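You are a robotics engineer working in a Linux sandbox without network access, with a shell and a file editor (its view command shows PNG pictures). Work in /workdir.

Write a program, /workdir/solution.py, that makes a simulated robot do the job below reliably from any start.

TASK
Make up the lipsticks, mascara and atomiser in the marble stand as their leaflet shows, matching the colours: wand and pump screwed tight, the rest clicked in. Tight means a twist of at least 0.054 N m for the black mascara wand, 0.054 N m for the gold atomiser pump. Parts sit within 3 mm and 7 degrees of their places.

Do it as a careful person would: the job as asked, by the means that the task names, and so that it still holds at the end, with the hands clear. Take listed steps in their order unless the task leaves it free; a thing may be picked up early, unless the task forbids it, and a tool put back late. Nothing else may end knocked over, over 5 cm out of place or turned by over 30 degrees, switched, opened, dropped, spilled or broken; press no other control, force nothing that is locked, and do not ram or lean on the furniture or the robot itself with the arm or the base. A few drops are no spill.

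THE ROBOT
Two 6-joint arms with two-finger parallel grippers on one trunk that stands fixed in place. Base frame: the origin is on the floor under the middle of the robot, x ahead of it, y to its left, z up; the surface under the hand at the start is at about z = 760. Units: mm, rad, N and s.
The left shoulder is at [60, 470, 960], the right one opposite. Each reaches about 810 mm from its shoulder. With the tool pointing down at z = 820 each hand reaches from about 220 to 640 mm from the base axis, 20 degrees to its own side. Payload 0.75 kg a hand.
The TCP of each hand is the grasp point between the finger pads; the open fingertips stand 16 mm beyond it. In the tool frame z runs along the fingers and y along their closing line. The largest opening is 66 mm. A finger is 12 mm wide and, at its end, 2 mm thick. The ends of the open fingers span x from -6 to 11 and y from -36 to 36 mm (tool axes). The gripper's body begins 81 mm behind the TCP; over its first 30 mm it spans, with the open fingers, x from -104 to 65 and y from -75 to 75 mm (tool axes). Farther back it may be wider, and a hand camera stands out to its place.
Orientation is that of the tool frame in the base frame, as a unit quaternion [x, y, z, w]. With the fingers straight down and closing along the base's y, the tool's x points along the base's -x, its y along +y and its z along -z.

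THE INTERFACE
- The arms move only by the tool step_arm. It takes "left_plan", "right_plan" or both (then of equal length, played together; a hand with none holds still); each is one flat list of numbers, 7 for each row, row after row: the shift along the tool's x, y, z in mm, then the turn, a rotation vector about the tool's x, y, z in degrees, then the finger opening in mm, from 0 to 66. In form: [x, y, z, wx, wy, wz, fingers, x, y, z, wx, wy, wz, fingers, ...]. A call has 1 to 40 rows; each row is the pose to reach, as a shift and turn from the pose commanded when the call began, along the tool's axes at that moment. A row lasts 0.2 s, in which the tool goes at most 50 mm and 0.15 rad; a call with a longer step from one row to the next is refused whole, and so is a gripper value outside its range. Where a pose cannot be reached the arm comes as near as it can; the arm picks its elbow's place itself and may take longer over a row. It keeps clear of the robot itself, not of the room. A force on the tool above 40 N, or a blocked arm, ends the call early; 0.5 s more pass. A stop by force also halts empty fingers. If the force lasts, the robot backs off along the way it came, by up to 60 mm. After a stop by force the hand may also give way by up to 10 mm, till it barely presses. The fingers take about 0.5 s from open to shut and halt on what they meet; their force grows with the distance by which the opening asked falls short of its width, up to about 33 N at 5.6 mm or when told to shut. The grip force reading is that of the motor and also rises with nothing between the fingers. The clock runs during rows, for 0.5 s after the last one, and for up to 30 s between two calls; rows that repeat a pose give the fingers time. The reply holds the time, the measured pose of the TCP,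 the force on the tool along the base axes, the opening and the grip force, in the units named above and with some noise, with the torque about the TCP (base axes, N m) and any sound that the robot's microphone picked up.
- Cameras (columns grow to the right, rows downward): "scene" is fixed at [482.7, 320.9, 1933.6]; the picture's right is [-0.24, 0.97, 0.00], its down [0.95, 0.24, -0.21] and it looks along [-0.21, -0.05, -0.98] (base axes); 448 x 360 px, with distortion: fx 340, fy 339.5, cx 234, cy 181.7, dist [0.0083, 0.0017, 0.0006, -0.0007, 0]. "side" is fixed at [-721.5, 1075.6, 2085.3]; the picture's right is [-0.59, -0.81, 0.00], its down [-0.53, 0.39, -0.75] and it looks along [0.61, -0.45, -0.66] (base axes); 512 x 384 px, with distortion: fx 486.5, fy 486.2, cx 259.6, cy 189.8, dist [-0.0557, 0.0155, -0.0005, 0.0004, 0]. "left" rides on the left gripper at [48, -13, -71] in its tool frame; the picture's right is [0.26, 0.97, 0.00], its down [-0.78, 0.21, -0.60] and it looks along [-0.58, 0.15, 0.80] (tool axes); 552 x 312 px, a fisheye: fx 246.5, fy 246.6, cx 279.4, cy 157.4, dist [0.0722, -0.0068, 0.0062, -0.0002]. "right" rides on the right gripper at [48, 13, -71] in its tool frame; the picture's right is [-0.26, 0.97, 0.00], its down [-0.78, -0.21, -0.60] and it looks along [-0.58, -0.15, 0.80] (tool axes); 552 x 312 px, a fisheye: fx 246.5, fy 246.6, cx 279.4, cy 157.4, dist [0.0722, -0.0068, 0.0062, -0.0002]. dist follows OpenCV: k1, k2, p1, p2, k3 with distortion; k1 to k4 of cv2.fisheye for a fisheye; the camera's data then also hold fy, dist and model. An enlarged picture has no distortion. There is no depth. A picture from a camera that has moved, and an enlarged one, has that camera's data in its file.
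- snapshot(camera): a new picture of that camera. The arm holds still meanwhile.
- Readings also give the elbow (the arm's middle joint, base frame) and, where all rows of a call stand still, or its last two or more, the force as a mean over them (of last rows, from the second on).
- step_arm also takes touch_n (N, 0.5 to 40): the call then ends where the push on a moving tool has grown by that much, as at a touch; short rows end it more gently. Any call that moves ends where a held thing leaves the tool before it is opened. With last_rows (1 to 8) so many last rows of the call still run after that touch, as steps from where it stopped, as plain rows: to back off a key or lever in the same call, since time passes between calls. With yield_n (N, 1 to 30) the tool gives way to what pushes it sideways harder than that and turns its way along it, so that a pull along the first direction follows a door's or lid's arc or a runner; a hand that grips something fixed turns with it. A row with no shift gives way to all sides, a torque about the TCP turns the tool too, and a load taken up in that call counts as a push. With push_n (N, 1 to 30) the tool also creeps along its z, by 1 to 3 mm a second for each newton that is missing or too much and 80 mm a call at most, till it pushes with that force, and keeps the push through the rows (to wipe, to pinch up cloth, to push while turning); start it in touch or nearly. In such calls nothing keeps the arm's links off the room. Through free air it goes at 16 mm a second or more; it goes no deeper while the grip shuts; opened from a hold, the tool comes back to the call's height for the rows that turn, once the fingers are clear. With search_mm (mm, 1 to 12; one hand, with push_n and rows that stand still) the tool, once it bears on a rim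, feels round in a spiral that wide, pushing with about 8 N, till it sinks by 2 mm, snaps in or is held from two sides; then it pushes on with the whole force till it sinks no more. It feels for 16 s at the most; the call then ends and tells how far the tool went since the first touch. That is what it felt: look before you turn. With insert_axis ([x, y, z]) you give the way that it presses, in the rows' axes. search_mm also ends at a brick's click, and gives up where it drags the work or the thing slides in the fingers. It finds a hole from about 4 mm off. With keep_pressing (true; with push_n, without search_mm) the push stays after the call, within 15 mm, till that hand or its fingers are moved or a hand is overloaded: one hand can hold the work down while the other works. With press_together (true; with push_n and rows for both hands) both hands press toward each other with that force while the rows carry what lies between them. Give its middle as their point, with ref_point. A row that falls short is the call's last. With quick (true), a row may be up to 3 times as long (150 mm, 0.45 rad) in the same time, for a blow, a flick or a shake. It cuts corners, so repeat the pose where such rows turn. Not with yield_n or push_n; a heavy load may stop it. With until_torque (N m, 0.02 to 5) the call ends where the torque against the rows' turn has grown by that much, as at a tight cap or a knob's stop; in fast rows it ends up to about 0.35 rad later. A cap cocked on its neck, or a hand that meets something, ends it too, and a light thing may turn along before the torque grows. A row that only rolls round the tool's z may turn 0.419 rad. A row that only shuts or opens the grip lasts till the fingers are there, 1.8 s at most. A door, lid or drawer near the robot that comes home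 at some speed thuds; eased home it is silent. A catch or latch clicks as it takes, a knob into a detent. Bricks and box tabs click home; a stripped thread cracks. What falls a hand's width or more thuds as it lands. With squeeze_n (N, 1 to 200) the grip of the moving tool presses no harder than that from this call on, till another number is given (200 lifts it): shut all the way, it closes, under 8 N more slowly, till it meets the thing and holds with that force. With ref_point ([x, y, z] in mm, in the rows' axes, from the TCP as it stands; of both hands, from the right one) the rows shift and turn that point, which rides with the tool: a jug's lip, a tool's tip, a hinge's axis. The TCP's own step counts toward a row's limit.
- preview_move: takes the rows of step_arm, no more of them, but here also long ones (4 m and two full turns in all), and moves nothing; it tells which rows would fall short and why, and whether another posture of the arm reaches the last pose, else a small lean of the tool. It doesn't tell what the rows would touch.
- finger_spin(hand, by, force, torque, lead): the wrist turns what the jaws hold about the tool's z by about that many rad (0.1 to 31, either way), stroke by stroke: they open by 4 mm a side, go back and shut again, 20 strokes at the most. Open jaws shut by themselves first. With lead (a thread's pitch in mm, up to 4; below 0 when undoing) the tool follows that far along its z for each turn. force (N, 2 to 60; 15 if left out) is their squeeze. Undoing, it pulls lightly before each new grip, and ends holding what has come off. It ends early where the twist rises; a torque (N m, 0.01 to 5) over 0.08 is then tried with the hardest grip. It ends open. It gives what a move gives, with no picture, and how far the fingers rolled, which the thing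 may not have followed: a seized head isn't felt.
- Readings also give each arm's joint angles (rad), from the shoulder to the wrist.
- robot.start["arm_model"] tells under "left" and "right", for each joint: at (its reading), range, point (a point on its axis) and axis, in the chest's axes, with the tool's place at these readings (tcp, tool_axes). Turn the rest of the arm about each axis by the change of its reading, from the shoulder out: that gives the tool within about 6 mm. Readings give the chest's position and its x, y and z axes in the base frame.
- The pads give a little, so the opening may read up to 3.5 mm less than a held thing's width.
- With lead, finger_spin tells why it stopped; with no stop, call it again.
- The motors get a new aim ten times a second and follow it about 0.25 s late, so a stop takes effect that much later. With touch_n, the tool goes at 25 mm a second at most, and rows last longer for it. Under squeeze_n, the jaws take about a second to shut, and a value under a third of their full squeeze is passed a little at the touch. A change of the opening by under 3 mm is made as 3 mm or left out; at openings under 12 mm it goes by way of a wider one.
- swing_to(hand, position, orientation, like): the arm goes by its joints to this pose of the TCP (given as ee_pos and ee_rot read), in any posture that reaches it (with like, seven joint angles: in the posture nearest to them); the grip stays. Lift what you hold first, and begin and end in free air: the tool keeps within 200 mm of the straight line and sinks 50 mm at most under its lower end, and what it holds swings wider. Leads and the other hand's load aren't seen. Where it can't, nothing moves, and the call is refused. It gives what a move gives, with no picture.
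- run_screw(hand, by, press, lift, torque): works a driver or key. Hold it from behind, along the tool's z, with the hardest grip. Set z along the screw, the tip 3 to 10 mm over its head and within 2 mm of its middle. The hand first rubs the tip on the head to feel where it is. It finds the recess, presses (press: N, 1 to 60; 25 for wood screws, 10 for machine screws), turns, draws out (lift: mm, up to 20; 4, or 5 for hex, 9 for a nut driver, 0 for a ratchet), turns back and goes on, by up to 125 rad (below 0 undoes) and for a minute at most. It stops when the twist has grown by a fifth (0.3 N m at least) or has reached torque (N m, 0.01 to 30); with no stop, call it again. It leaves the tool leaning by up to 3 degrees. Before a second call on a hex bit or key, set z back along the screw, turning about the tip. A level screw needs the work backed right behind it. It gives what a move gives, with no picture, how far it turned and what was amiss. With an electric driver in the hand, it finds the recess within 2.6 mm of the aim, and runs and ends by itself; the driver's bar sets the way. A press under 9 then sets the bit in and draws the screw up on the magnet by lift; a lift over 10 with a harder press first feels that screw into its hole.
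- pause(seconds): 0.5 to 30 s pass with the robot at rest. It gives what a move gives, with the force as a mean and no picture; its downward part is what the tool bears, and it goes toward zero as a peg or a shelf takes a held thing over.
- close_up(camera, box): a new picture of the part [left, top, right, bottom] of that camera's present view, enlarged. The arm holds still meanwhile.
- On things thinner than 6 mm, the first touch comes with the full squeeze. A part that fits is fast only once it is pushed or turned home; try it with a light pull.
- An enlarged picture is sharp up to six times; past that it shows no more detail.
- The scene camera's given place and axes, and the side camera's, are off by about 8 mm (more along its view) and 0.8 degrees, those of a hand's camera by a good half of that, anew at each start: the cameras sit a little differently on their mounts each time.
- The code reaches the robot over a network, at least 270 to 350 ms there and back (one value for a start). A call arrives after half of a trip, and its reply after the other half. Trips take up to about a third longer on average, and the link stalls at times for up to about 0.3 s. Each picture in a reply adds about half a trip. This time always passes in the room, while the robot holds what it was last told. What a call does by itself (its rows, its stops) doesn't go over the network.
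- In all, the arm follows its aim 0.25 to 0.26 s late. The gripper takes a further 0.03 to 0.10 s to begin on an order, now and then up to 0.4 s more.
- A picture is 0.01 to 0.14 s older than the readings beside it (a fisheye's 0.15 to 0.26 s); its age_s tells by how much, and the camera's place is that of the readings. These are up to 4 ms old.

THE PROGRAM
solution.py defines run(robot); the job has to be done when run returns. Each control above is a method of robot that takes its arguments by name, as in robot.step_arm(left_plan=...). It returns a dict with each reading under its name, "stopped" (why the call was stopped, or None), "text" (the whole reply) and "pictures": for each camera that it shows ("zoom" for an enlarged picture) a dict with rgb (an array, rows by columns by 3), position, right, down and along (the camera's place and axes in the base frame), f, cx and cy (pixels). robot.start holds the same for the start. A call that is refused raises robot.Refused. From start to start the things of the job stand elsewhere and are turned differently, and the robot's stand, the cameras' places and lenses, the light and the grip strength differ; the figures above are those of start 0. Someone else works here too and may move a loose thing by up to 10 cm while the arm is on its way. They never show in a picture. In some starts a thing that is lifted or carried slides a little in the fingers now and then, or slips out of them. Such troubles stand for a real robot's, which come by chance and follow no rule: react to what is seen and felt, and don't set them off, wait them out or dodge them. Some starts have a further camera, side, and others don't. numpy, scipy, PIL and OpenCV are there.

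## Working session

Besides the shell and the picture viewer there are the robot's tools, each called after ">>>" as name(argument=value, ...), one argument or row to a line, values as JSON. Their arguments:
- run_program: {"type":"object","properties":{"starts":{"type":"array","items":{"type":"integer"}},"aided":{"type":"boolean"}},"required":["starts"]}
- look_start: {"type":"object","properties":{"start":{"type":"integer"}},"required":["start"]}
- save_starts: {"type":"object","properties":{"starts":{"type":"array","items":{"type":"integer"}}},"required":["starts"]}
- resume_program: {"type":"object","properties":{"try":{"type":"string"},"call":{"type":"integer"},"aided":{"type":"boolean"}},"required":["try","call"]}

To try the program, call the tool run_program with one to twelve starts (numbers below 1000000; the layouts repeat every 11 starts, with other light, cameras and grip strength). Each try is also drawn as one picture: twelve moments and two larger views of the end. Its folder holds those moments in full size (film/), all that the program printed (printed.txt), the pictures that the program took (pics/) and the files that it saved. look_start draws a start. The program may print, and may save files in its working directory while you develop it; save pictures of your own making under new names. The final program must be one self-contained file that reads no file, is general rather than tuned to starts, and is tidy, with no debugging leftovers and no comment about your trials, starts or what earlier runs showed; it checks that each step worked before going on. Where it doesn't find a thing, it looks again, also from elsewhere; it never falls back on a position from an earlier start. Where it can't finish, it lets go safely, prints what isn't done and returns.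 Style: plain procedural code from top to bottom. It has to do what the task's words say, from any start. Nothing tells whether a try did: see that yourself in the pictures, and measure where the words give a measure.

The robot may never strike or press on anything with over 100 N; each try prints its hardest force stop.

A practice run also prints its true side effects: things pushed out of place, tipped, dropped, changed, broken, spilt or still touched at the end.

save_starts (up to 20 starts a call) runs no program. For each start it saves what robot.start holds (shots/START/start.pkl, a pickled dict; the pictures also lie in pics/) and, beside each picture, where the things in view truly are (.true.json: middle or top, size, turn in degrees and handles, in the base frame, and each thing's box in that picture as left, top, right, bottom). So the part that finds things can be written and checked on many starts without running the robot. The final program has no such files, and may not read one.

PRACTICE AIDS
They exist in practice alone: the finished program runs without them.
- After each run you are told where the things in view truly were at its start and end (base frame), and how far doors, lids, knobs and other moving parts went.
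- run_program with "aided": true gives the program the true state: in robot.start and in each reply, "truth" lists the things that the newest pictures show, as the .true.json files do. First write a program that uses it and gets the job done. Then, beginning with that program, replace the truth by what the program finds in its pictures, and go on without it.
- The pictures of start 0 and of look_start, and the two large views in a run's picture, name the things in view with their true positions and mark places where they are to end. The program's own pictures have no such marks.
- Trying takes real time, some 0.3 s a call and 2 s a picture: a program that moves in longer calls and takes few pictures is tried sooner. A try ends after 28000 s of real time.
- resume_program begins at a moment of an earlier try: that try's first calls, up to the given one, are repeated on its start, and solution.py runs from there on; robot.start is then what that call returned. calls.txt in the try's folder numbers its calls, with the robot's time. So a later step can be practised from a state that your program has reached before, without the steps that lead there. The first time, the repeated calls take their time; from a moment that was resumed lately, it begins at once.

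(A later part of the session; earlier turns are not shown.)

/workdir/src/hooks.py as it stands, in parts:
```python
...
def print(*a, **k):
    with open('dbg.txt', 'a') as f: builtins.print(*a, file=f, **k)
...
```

>>> run_program(
  starts=[33,34,35,36,37,38,39,40,41,42,43],
  aided=true,
)

```text
start 33: the program ran to its end; ended at 1890 s after 1071 calls; force stops 0; side effects: none; picture: runs/036_start33/film.png
truly, at the start (base frame, mm): marble stand middle [481.0, 190.0, 777.0], turned -119.0 degrees; red lipstick case middle [383.0, -138.0, 784.0], turned -71.0 degrees; purple lipstick case middle [455.0, 9.0, 784.0], turned -71.0 degrees; black mascara barrel middle [474.0, -46.0, 795.0], turned -71.0 degrees; teal atomiser flask middle [456.0, -174.0, 796.0], turned -71.0 degrees; red lipstick refill middle [419.0, -64.0, 795.0], turned -71.0 degrees; purple lipstick refill middle [364.0, -83.0, 795.0], turned -71.0 degrees; red lipstick cover middle [345.0, -28.0, 786.0], turned -71.0 degrees; purple lipstick cover middle [400.0, -9.0, 786.0], turned -71.0 degrees; white mascara neck middle [401.0, -193.0, 775.0], turned -71.0 degrees; black mascara wand middle [492.0, -100.0, 825.0], turned -71.0 degrees; gold atomiser pump middle [511.0, -155.0, 820.0], turned -71.0 degrees; teal atomiser cover middle [438.0, -119.0, 776.0], turned -71.0 degrees; refill block middle [430.0, -91.0, 794.0], turned -71.0 degrees
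truly, at the end (base frame, mm): marble stand middle [482.0, 190.0, 777.0], turned -119.0 degrees; red lipstick case middle [525.0, 269.0, 791.0], turned -29.0 degrees; purple lipstick case middle [496.0, 217.0, 791.0], turned -29.0 degrees; black mascara barrel middle [467.0, 164.0, 802.0], turned 148.0 degrees; teal atomiser flask middle [439.0, 110.0, 803.0], turned -29.0 degrees; red lipstick refill middle [525.0, 269.0, 818.0], turned -28.0 degrees; purple lipstick refill middle [496.0, 217.0, 818.0], turned -28.0 degrees; red lipstick cover middle [525.0, 269.0, 832.0], turned -29.0 degrees; purple lipstick cover middle [496.0, 217.0, 832.0], turned -28.0 degrees; white mascara neck middle [467.0, 164.0, 834.0], turned 20.0 degrees; black mascara wand middle [467.0, 164.0, 829.0], turned -96.0 degrees; gold atomiser pump middle [439.0, 110.0, 817.0], turned -85.0 degrees; teal atomiser cover middle [439.0, 110.0, 850.0], turned -27.0 degrees; refill block middle [429.0, -92.0, 794.0], turned -71.0 degrees; lipstick cap middle [738.0, 206.0, 806.0], turned 174.0 degrees; lipstick cap middle [737.0, 181.0, 816.0], turned 172.0 degrees
not done: []

start 34: the program ran to its end; ended at 1811 s after 985 calls; force stops 0; side effects: none; picture: runs/036_start34/film.png
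truly, at the start (base frame, mm): marble stand middle [422.0, 166.0, 777.0], turned -68.0 degrees; red lipstick case middle [354.0, -137.0, 784.0], turned -82.0 degrees; purple lipstick case middle [452.0, -6.0, 784.0], turned -82.0 degrees; black mascara barrel middle [460.0, -63.0, 795.0], turned -82.0 degrees; teal atomiser flask middle [419.0, -186.0, 796.0], turned -82.0 degrees; red lipstick refill middle [403.0, -71.0, 795.0], turned -82.0 degrees; purple lipstick refill middle [345.0, -79.0, 795.0], turned -82.0 degrees; red lipstick cover middle [337.0, -22.0, 786.0], turned -82.0 degrees; purple lipstick cover middle [395.0, -14.0, 786.0], turned -82.0 degrees; white mascara neck middle [362.0, -194.0, 775.0], turned -82.0 degrees; black mascara wand middle [468.0, -120.0, 825.0], turned -82.0 degrees; gold atomiser pump middle [477.0, -178.0, 820.0], turned -82.0 degrees; teal atomiser cover middle [411.0, -129.0, 776.0], turned -82.0 degrees; refill block middle [409.0, -100.0, 794.0], turned -82.0 degrees
truly, at the end (base frame, mm): marble stand middle [422.0, 167.0, 777.0], turned -68.0 degrees; red lipstick case middle [389.0, 250.0, 791.0], turned 23.0 degrees; purple lipstick case middle [411.0, 195.0, 791.0], turned 22.0 degrees; black mascara barrel middle [433.0, 139.0, 802.0], turned 19.0 degrees; teal atomiser flask middle [455.0, 83.0, 803.0], turned 21.0 degrees; red lipstick refill middle [389.0, 250.0, 818.0], turned -6.0 degrees; purple lipstick refill middle [411.0, 195.0, 818.0], turned -7.0 degrees; red lipstick cover middle [389.0, 250.0, 832.0], turned -6.0 degrees; purple lipstick cover middle [411.0, 195.0, 832.0], turned -7.0 degrees; white mascara neck middle [433.0, 139.0, 834.0], turned 18.0 degrees; black mascara wand middle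 [433.0, 139.0, 829.0], turned -104.0 degrees; gold atomiser pump middle [455.0, 83.0, 817.0], turned -163.0 degrees; teal atomiser cover middle [455.0, 83.0, 850.0], turned 124.0 degrees; refill block middle [408.0, -100.0, 794.0], turned -81.0 degrees; make-up set leaflet middle [515.0, 574.0, 893.0], turned -91.0 degrees; lipstick cap middle [738.0, 206.0, 806.0], turned 174.0 degrees
not done: []

start 35: the program ran to its end; ended at 1845 s after 1049 calls; force stops 0; side effects: none; picture: runs/036_start35/film.png
truly, at the start (base frame, mm): marble stand middle [462.0, 220.0, 777.0], turned -71.0 degrees; red lipstick case middle [368.0, -98.0, 784.0], turned -101.0 degrees; purple lipstick case middle [504.0, -7.0, 784.0], turned -101.0 degrees; black mascara barrel middle [493.0, -64.0, 795.0], turned -101.0 degrees; teal atomiser flask middle [413.0, -166.0, 796.0], turned -101.0 degrees; red lipstick refill middle [436.0, -53.0, 795.0], turned -101.0 degrees; purple lipstick refill middle [379.0, -41.0, 795.0], turned -101.0 degrees; red lipstick cover middle [390.0, 16.0, 786.0], turned -101.0 degrees; purple lipstick cover middle [447.0, 4.0, 786.0], turned -101.0 degrees; white mascara neck middle [357.0, -155.0, 775.0], turned -101.0 degrees; black mascara wand middle [482.0, -121.0, 825.0], turned -101.0 degrees; gold atomiser pump middle [470.0, -178.0, 820.0], turned -101.0 degrees; teal atomiser cover middle [425.0, -110.0, 776.0], turned -101.0 degrees; refill block middle [432.0, -81.0, 794.0], turned -101.0 degrees
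truly, at the end (base frame, mm): marble stand middle [462.0, 219.0, 777.0], turned -71.0 degrees; red lipstick case middle [433.0, 305.0, 791.0], turned 19.0 degrees; purple lipstick case middle [452.0, 248.0, 791.0], turned -72.0 degrees; black mascara barrel middle [472.0, 191.0, 802.0], turned 16.0 degrees; teal atomiser flask middle [490.0, 134.0, 803.0], turned 19.0 degrees; red lipstick refill middle [433.0, 305.0, 818.0], turned -56.0 degrees; purple lipstick refill middle [452.0, 248.0, 818.0], turned -13.0 degrees; red lipstick cover middle [433.0, 305.0, 832.0], turned -6.0 degrees; purple lipstick cover middle [452.0, 248.0, 832.0], turned -45.0 degrees; white mascara neck middle [472.0, 191.0, 834.0], turned -2.0 degrees; black mascara wand middle [472.0, 191.0, 829.0], turned -89.0 degrees; gold atomiser pump middle [490.0, 134.0, 817.0], turned -111.0 degrees; teal atomiser cover middle [490.0, 134.0, 850.0], turned -5.0 degrees; refill block middle [432.0, -82.0, 794.0], turned -101.0 degrees; make-up set leaflet middle [465.0, 659.0, 893.0], turned -100.0 degrees; lipstick cap middle [738.0, 206.0, 806.0], turned 174.0 degrees
not done: []

start 36: the program ran to its end; ended at 1670 s after 946 calls; force stops 0; side effects: none; picture: runs/036_start36/film.png
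truly, at the start (base frame, mm): marble stand middle [465.0, 187.0, 777.0], turned -93.0 degrees; red lipstick case middle [366.0, -104.0, 784.0], turned -104.0 degrees; purple lipstick case middle [507.0, -20.0, 784.0], turned -104.0 degrees; black mascara barrel middle [492.0, -77.0, 795.0], turned -104.0 degrees; teal atomiser flask middle [408.0, -175.0, 796.0], turned -104.0 degrees; red lipstick refill middle [436.0, -62.0, 795.0], turned -104.0 degrees; purple lipstick refill middle [380.0, -48.0, 795.0], turned -104.0 degrees; red lipstick cover middle [394.0, 8.0, 786.0], turned -104.0 degrees; purple lipstick cover middle [451.0, -6.0, 786.0], turned -104.0 degrees; white mascara neck middle [351.0, -160.0, 775.0], turned -104.0 degrees; black mascara wand middle [478.0, -133.0, 825.0], turned -104.0 degrees; gold atomiser pump middle [464.0, -189.0, 820.0], turned -104.0 degrees; teal atomiser cover middle [422.0, -118.0, 776.0], turned -104.0 degrees; refill block middle [431.0, -91.0, 794.0], turned -104.0 degrees
truly, at the end (base frame, mm): marble stand middle [465.0, 188.0, 777.0], turned -93.0 degrees; red lipstick case middle [469.0, 278.0, 791.0], turned -3.0 degrees; purple lipstick case middle [467.0, 217.0, 791.0], turned -92.0 degrees; black mascara barrel middle [464.0, 158.0, 802.0], turned 85.0 degrees; teal atomiser flask middle [461.0, 97.0, 803.0], turned -4.0 degrees; red lipstick refill middle [469.0, 278.0, 818.0], turned -33.0 degrees; purple lipstick refill middle [467.0, 217.0, 818.0], turned -35.0 degrees; red lipstick cover middle [469.0, 278.0, 832.0], turned -25.0 degrees; purple lipstick cover middle [467.0, 217.0, 832.0], turned -176.0 degrees; white mascara neck middle [464.0, 158.0, 834.0], turned -32.0 degrees; black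 mascara wand middle [464.0, 158.0, 829.0], turned -103.0 degrees; gold atomiser pump middle [461.0, 97.0, 817.0], turned -116.0 degrees; teal atomiser cover middle [461.0, 97.0, 850.0], turned -29.0 degrees; refill block middle [429.0, -92.0, 794.0], turned -104.0 degrees; make-up set leaflet middle [502.0, 612.0, 893.0], turned -82.0 degrees; lipstick cap middle [738.0, 206.0, 806.0], turned 174.0 degrees
not done: []

start 37: the program ran to its end; ended at 1873 s after 1019 calls; force stops 0; side effects: none; picture: runs/036_start37/film.png
truly, at the start (base frame, mm): marble stand middle [458.0, 171.0, 777.0], turned -83.0 degrees; red lipstick case middle [317.0, -118.0, 784.0], turned -94.0 degrees; purple lipstick case middle [441.0, -11.0, 784.0], turned -94.0 degrees; black mascara barrel middle [437.0, -68.0, 795.0], turned -94.0 degrees; teal atomiser flask middle [371.0, -180.0, 796.0], turned -94.0 degrees; red lipstick refill middle [379.0, -64.0, 795.0], turned -94.0 degrees; purple lipstick refill middle [321.0, -60.0, 795.0], turned -94.0 degrees; red lipstick cover middle [325.0, -3.0, 786.0], turned -94.0 degrees; purple lipstick cover middle [383.0, -7.0, 786.0], turned -94.0 degrees; white mascara neck middle [313.0, -176.0, 775.0], turned -94.0 degrees; black mascara wand middle [433.0, -126.0, 825.0], turned -94.0 degrees; gold atomiser pump middle [429.0, -184.0, 820.0], turned -94.0 degrees; teal atomiser cover middle [375.0, -122.0, 776.0], turned -94.0 degrees; refill block middle [379.0, -93.0, 794.0], turned -94.0 degrees; eye pencil middle [719.0, 82.0, 835.0], turned -89.0 degrees; slim lipstick cap middle [736.0, 157.0, 828.0], turned 170.0 degrees
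truly, at the end (base frame, mm): marble stand middle [458.0, 171.0, 777.0], turned -83.0 degrees; red lipstick case middle [447.0, 260.0, 791.0], turned 9.0 degrees; purple lipstick case middle [454.0, 201.0, 791.0], turned -83.0 degrees; black mascara barrel middle [462.0, 141.0, 802.0], turned 6.0 degrees; teal atomiser flask middle [469.0, 81.0, 803.0], turned -173.0 degrees; red lipstick refill middle [447.0, 260.0, 818.0], turned -22.0 degrees; purple lipstick refill middle [454.0, 201.0, 818.0], turned -24.0 degrees; red lipstick cover middle [447.0, 260.0, 832.0], turned -18.0 degrees; purple lipstick cover middle [454.0, 201.0, 832.0], turned -17.0 degrees; black mascara wand middle [462.0, 141.0, 829.0], turned -92.0 degrees; gold atomiser pump middle [469.0, 81.0, 817.0], turned -106.0 degrees; teal atomiser cover middle [469.0, 81.0, 850.0], turned -21.0 degrees; refill block middle [378.0, -95.0, 794.0], turned -93.0 degrees; make-up set leaflet middle [476.0, 565.0, 893.0], turned -77.0 degrees; lipstick cap middle [738.0, 206.0, 806.0], turned 174.0 degrees; lipstick cap middle [737.0, 181.0, 816.0], turned 172.0 degrees
not done: []

start 38: the program ran to its end; ended at 1702 s after 966 calls; force stops 0; side effects: none; picture: runs/036_start38/film.png
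truly, at the start (base frame, mm): marble stand middle [474.0, 163.0, 777.0], turned -112.0 degrees; red lipstick case middle [361.0, -145.0, 784.0], turned -78.0 degrees; purple lipstick case middle [450.0, -7.0, 784.0], turned -78.0 degrees; black mascara barrel middle [463.0, -63.0, 795.0], turned -78.0 degrees; teal atomiser flask middle [430.0, -189.0, 796.0], turned -78.0 degrees; red lipstick refill middle [406.0, -76.0, 795.0], turned -78.0 degrees; purple lipstick refill middle [349.0, -88.0, 795.0], turned -78.0 degrees; red lipstick cover middle [337.0, -31.0, 786.0], turned -78.0 degrees; purple lipstick cover middle [394.0, -19.0, 786.0], turned -78.0 degrees; white mascara neck middle [374.0, -201.0, 775.0], turned -78.0 degrees; black mascara wand middle [475.0, -120.0, 825.0], turned -78.0 degrees; gold atomiser pump middle [487.0, -177.0, 820.0], turned -78.0 degrees; teal atomiser cover middle [418.0, -132.0, 776.0], turned -78.0 degrees; refill block middle [414.0, -104.0, 794.0], turned -78.0 degrees; eye pencil middle [719.0, 82.0, 835.0], turned -89.0 degrees; slim lipstick cap middle [736.0, 157.0, 828.0], turned 170.0 degrees
truly, at the end (base frame, mm): marble stand middle [474.0, 163.0, 777.0], turned -112.0 degrees; red lipstick case middle [508.0, 246.0, 791.0], turned -21.0 degrees; purple lipstick case middle [485.0, 191.0, 791.0], turned -22.0 degrees; black mascara barrel middle [462.0, 135.0, 802.0], turned -23.0 degrees; teal atomiser flask middle [439.0, 80.0, 803.0], turned -22.0 degrees; red lipstick cover middle [508.0, 246.0, 832.0], turned -48.0 degrees; purple lipstick cover middle [485.0, 191.0, 832.0], turned -46.0 degrees; black mascara wand middle [462.0, 135.0, 829.0], turned -101.0 degrees; gold atomiser pump middle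 [439.0, 80.0, 817.0], turned -84.0 degrees; teal atomiser cover middle [439.0, 80.0, 850.0], turned -166.0 degrees; refill block middle [413.0, -104.0, 794.0], turned -77.0 degrees; make-up set leaflet middle [528.0, 571.0, 893.0], turned -85.0 degrees; lipstick cap middle [738.0, 206.0, 806.0], turned 174.0 degrees; lipstick cap middle [737.0, 181.0, 816.0], turned 172.0 degrees; slim lipstick cap middle [736.0, 157.0, 828.0], turned 170.0 degrees; lipstick cap middle [762.0, 203.0, 808.0], turned 169.0 degrees
not done: []

start 39: the program ran to its end; ended at 2168 s after 1234 calls; force stops 0; side effects: none; picture: runs/036_start39/film.png
truly, at the start (base frame, mm): marble stand middle [485.0, 178.0, 777.0], turned -108.0 degrees; red lipstick case middle [342.0, -108.0, 784.0], turned -104.0 degrees; purple lipstick case middle [483.0, -23.0, 784.0], turned -104.0 degrees; black mascara barrel middle [469.0, -79.0, 795.0], turned -104.0 degrees; teal atomiser flask middle [385.0, -178.0, 796.0], turned -104.0 degrees; red lipstick refill middle [413.0, -65.0, 795.0], turned -104.0 degrees; purple lipstick refill middle [356.0, -52.0, 795.0], turned -104.0 degrees; red lipstick cover middle [370.0, 5.0, 786.0], turned -104.0 degrees; purple lipstick cover middle [426.0, -9.0, 786.0], turned -104.0 degrees; white mascara neck middle [329.0, -164.0, 775.0], turned -104.0 degrees; black mascara wand middle [455.0, -136.0, 825.0], turned -104.0 degrees; gold atomiser pump middle [441.0, -192.0, 820.0], turned -104.0 degrees; teal atomiser cover middle [399.0, -122.0, 776.0], turned -104.0 degrees; refill block middle [408.0, -94.0, 794.0], turned -104.0 degrees; eye pencil middle [719.0, 82.0, 835.0], turned -89.0 degrees; slim lipstick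 cap middle [736.0, 157.0, 828.0], turned 170.0 degrees
truly, at the end (base frame, mm): marble stand middle [482.0, 181.0, 777.0], turned -107.0 degrees; red lipstick case middle [377.0, 135.0, 779.0], turned -92.0 degrees; purple lipstick case middle [491.0, 210.0, 791.0], turned -107.0 degrees; black mascara barrel middle [474.0, 152.0, 802.0], turned -18.0 degrees; teal atomiser flask middle [456.0, 95.0, 803.0], turned -17.0 degrees; red lipstick refill middle [496.0, 267.0, 802.0], turned -108.0 degrees; purple lipstick refill middle [491.0, 210.0, 818.0], turned -48.0 degrees; red lipstick cover middle [369.0, 5.0, 786.0], turned -104.0 degrees; purple lipstick cover middle [491.0, 210.0, 832.0], turned 96.0 degrees; white mascara neck middle [474.0, 152.0, 834.0], turned -43.0 degrees; black mascara wand middle [474.0, 152.0, 829.0], turned -115.0 degrees; gold atomiser pump middle [456.0, 95.0, 817.0], turned -115.0 degrees; teal atomiser cover middle [456.0, 95.0, 850.0], turned -39.0 degrees; refill block middle [406.0, -94.0, 794.0], turned -104.0 degrees; lipstick cap middle [738.0, 206.0, 806.0], turned 174.0 degrees; lipstick cap middle [737.0, 181.0, 816.0], turned 172.0 degrees
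not done: ['red refill', 'red cover']

start 40: the program ran to its end; ended at 1661 s after 955 calls; force stops 0; side effects: none; picture: runs/036_start40/film.png
truly, at the start (base frame, mm): marble stand middle [475.0, 176.0, 777.0], turned -105.0 degrees; red lipstick case middle [326.0, -118.0, 784.0], turned -85.0 degrees; purple lipstick case middle [430.0, 9.0, 784.0], turned -85.0 degrees; black mascara barrel middle [436.0, -49.0, 795.0], turned -85.0 degrees; teal atomiser flask middle [389.0, -170.0, 796.0], turned -85.0 degrees; red lipstick refill middle [378.0, -54.0, 795.0], turned -85.0 degrees; purple lipstick refill middle [320.0, -60.0, 795.0], turned -85.0 degrees; red lipstick cover middle [315.0, -2.0, 786.0], turned -85.0 degrees; purple lipstick cover middle [372.0, 3.0, 786.0], turned -85.0 degrees; white mascara neck middle [331.0, -175.0, 775.0], turned -85.0 degrees; black mascara wand middle [441.0, -107.0, 825.0], turned -85.0 degrees; gold atomiser pump middle [447.0, -164.0, 820.0], turned -85.0 degrees; teal atomiser cover middle [383.0, -112.0, 776.0], turned -85.0 degrees; refill block middle [383.0, -83.0, 794.0], turned -85.0 degrees
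truly, at the end (base frame, mm): marble stand middle [474.0, 176.0, 777.0], turned -104.0 degrees; red lipstick case middle [497.0, 263.0, 791.0], turned -15.0 degrees; purple lipstick case middle [482.0, 205.0, 791.0], turned -104.0 degrees; black mascara barrel middle [467.0, 147.0, 802.0], turned 162.0 degrees; teal atomiser flask middle [452.0, 89.0, 803.0], turned -15.0 degrees; red lipstick refill middle [497.0, 263.0, 818.0], turned -46.0 degrees; purple lipstick refill middle [482.0, 205.0, 818.0], turned -45.0 degrees; red lipstick cover middle [497.0, 263.0, 832.0], turned -38.0 degrees; purple lipstick cover middle [482.0, 205.0, 832.0], turned -42.0 degrees; white mascara neck middle [467.0, 147.0, 834.0], turned 17.0 degrees; black mascara wand middle [467.0, 147.0, 829.0], turned -100.0 degrees; gold atomiser pump middle [452.0, 89.0, 817.0], turned -97.0 degrees; teal atomiser cover middle [452.0, 89.0, 850.0], turned -14.0 degrees; refill block middle [381.0, -86.0, 794.0], turned -84.0 degrees; make-up set leaflet middle [453.0, 598.0, 893.0], turned -107.0 degrees; lipstick cap middle [738.0, 206.0, 806.0], turned 174.0 degrees
not done: []

start 41: the program ran to its end; ended at 1778 s after 1025 calls; force stops 0; side effects: none; picture: runs/036_start41/film.png
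truly, at the start (base frame, mm): marble stand middle [482.0, 173.0, 777.0], turned -66.0 degrees; red lipstick case middle [347.0, -117.0, 784.0], turned -87.0 degrees; purple lipstick case middle [456.0, 5.0, 784.0], turned -87.0 degrees; black mascara barrel middle [460.0, -53.0, 795.0], turned -87.0 degrees; teal atomiser flask middle [408.0, -172.0, 796.0], turned -87.0 degrees; red lipstick refill middle [402.0, -56.0, 795.0], turned -87.0 degrees; purple lipstick refill middle [344.0, -59.0, 795.0], turned -87.0 degrees; red lipstick cover middle [340.0, -1.0, 786.0], turned -87.0 degrees; purple lipstick cover middle [398.0, 2.0, 786.0], turned -87.0 degrees; white mascara neck middle [350.0, -175.0, 775.0], turned -87.0 degrees; black mascara wand middle [463.0, -110.0, 825.0], turned -87.0 degrees; gold atomiser pump middle [466.0, -168.0, 820.0], turned -87.0 degrees; teal atomiser cover middle [405.0, -114.0, 776.0], turned -87.0 degrees; refill block middle [405.0, -85.0, 794.0], turned -87.0 degrees
truly, at the end (base frame, mm): marble stand middle [482.0, 173.0, 777.0], turned -66.0 degrees; red lipstick case middle [445.0, 256.0, 791.0], turned 25.0 degrees; purple lipstick case middle [470.0, 201.0, 791.0], turned 26.0 degrees; black mascara barrel middle [494.0, 146.0, 802.0], turned 21.0 degrees; teal atomiser flask middle [518.0, 91.0, 803.0], turned 113.0 degrees; red lipstick refill middle [445.0, 256.0, 818.0], turned -4.0 degrees; purple lipstick refill middle [470.0, 201.0, 818.0], turned -6.0 degrees; red lipstick cover middle [445.0, 256.0, 832.0], turned -4.0 degrees; purple lipstick cover middle [470.0, 201.0, 832.0], turned -2.0 degrees; white mascara neck middle [494.0, 146.0, 834.0], turned -6.0 degrees; black mascara wand middle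 [494.0, 146.0, 829.0], turned -114.0 degrees; gold atomiser pump middle [518.0, 91.0, 817.0], turned -109.0 degrees; teal atomiser cover middle [518.0, 91.0, 850.0], turned 76.0 degrees; refill block middle [405.0, -85.0, 794.0], turned -86.0 degrees; make-up set leaflet middle [486.0, 613.0, 893.0], turned -74.0 degrees; lipstick cap middle [738.0, 206.0, 806.0], turned 174.0 degrees
not done: []

start 42: the program ran to its end; ended at 2164 s after 1221 calls; force stops 0; side effects: none; picture: runs/036_start42/film.png
truly, at the start (base frame, mm): marble stand middle [437.0, 180.0, 777.0], turned -117.0 degrees; red lipstick case middle [372.0, -129.0, 784.0], turned -78.0 degrees; purple lipstick case middle [461.0, 8.0, 784.0], turned -78.0 degrees; black mascara barrel middle [473.0, -48.0, 795.0], turned -78.0 degrees; teal atomiser flask middle [441.0, -174.0, 796.0], turned -78.0 degrees; red lipstick refill middle [417.0, -60.0, 795.0], turned -78.0 degrees; purple lipstick refill middle [360.0, -73.0, 795.0], turned -78.0 degrees; red lipstick cover middle [348.0, -16.0, 786.0], turned -78.0 degrees; purple lipstick cover middle [405.0, -4.0, 786.0], turned -78.0 degrees; white mascara neck middle [384.0, -186.0, 775.0], turned -78.0 degrees; black mascara wand middle [485.0, -105.0, 825.0], turned -78.0 degrees; gold atomiser pump middle [498.0, -162.0, 820.0], turned -78.0 degrees; teal atomiser cover middle [429.0, -117.0, 776.0], turned -78.0 degrees; refill block middle [425.0, -88.0, 794.0], turned -78.0 degrees; eye pencil middle [719.0, 82.0, 835.0], turned -89.0 degrees; slim lipstick cap middle [736.0, 157.0, 828.0], turned 170.0 degrees
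truly, at the end (base frame, mm): marble stand middle [436.0, 179.0, 777.0], turned -115.0 degrees; red lipstick case middle [359.0, 56.0, 772.0], turned -72.0 degrees; purple lipstick case middle [449.0, 205.0, 791.0], turned -25.0 degrees; black mascara barrel middle [423.0, 151.0, 802.0], turned -26.0 degrees; teal atomiser flask middle [398.0, 97.0, 803.0], turned -25.0 degrees; red lipstick refill middle [328.0, 49.0, 790.0], turned -27.0 degrees; purple lipstick refill middle [449.0, 205.0, 818.0], turned -54.0 degrees; red lipstick cover middle [346.0, -17.0, 786.0], turned -78.0 degrees; purple lipstick cover middle [449.0, 205.0, 832.0], turned -46.0 degrees; black mascara wand middle [423.0, 151.0, 829.0], turned -101.0 degrees; gold atomiser pump middle [398.0, 97.0, 817.0], turned -73.0 degrees; teal atomiser cover middle [398.0, 97.0, 850.0], turned -5.0 degrees; refill block middle [423.0, -89.0, 794.0], turned -78.0 degrees; make-up set leaflet middle [477.0, 616.0, 893.0], turned -89.0 degrees; lipstick cap middle [738.0, 206.0, 806.0], turned 174.0 degrees; lipstick cap middle [737.0, 181.0, 816.0], turned 172.0 degrees
not done: ['red refill', 'red cover']

start 43: the program ran to its end; ended at 1797 s after 1010 calls; force stops 0; side effects: none; picture: runs/036_start43/film.png
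truly, at the start (base frame, mm): marble stand middle [437.0, 179.0, 777.0], turned -92.0 degrees; red lipstick case middle [350.0, -129.0, 784.0], turned -89.0 degrees; purple lipstick case middle [463.0, -10.0, 784.0], turned -89.0 degrees; black mascara barrel middle [465.0, -68.0, 795.0], turned -89.0 degrees; teal atomiser flask middle [410.0, -185.0, 796.0], turned -89.0 degrees; red lipstick refill middle [407.0, -69.0, 795.0], turned -89.0 degrees; purple lipstick refill middle [349.0, -71.0, 795.0], turned -89.0 degrees; red lipstick cover middle [347.0, -13.0, 786.0], turned -89.0 degrees; purple lipstick cover middle [405.0, -11.0, 786.0], turned -89.0 degrees; white mascara neck middle [352.0, -187.0, 775.0], turned -89.0 degrees; black mascara wand middle [466.0, -126.0, 825.0], turned -89.0 degrees; gold atomiser pump middle [468.0, -184.0, 820.0], turned -89.0 degrees; teal atomiser cover middle [408.0, -127.0, 776.0], turned -89.0 degrees; refill block middle [409.0, -98.0, 794.0], turned -89.0 degrees; eye pencil middle [719.0, 82.0, 835.0], turned -89.0 degrees
truly, at the end (base frame, mm): marble stand middle [437.0, 179.0, 777.0], turned -92.0 degrees; red lipstick case middle [441.0, 269.0, 791.0], turned -2.0 degrees; purple lipstick case middle [438.0, 209.0, 791.0], turned -92.0 degrees; black mascara barrel middle [436.0, 149.0, 802.0], turned 85.0 degrees; teal atomiser flask middle [434.0, 89.0, 803.0], turned -2.0 degrees; red lipstick refill middle [441.0, 269.0, 818.0], turned -28.0 degrees; purple lipstick refill middle [438.0, 209.0, 818.0], turned -32.0 degrees; red lipstick cover middle [441.0, 269.0, 832.0], turned -27.0 degrees; purple lipstick cover middle [438.0, 209.0, 832.0], turned 50.0 degrees; white mascara neck middle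 [436.0, 149.0, 834.0], turned -6.0 degrees; black mascara wand middle [436.0, 149.0, 829.0], turned -91.0 degrees; gold atomiser pump middle [434.0, 89.0, 817.0], turned -97.0 degrees; teal atomiser cover middle [434.0, 89.0, 850.0], turned -32.0 degrees; refill block middle [408.0, -98.0, 794.0], turned -89.0 degrees; make-up set leaflet middle [447.0, 613.0, 893.0], turned -81.0 degrees; lipstick cap middle [738.0, 206.0, 806.0], turned 174.0 degrees
not done: []
```

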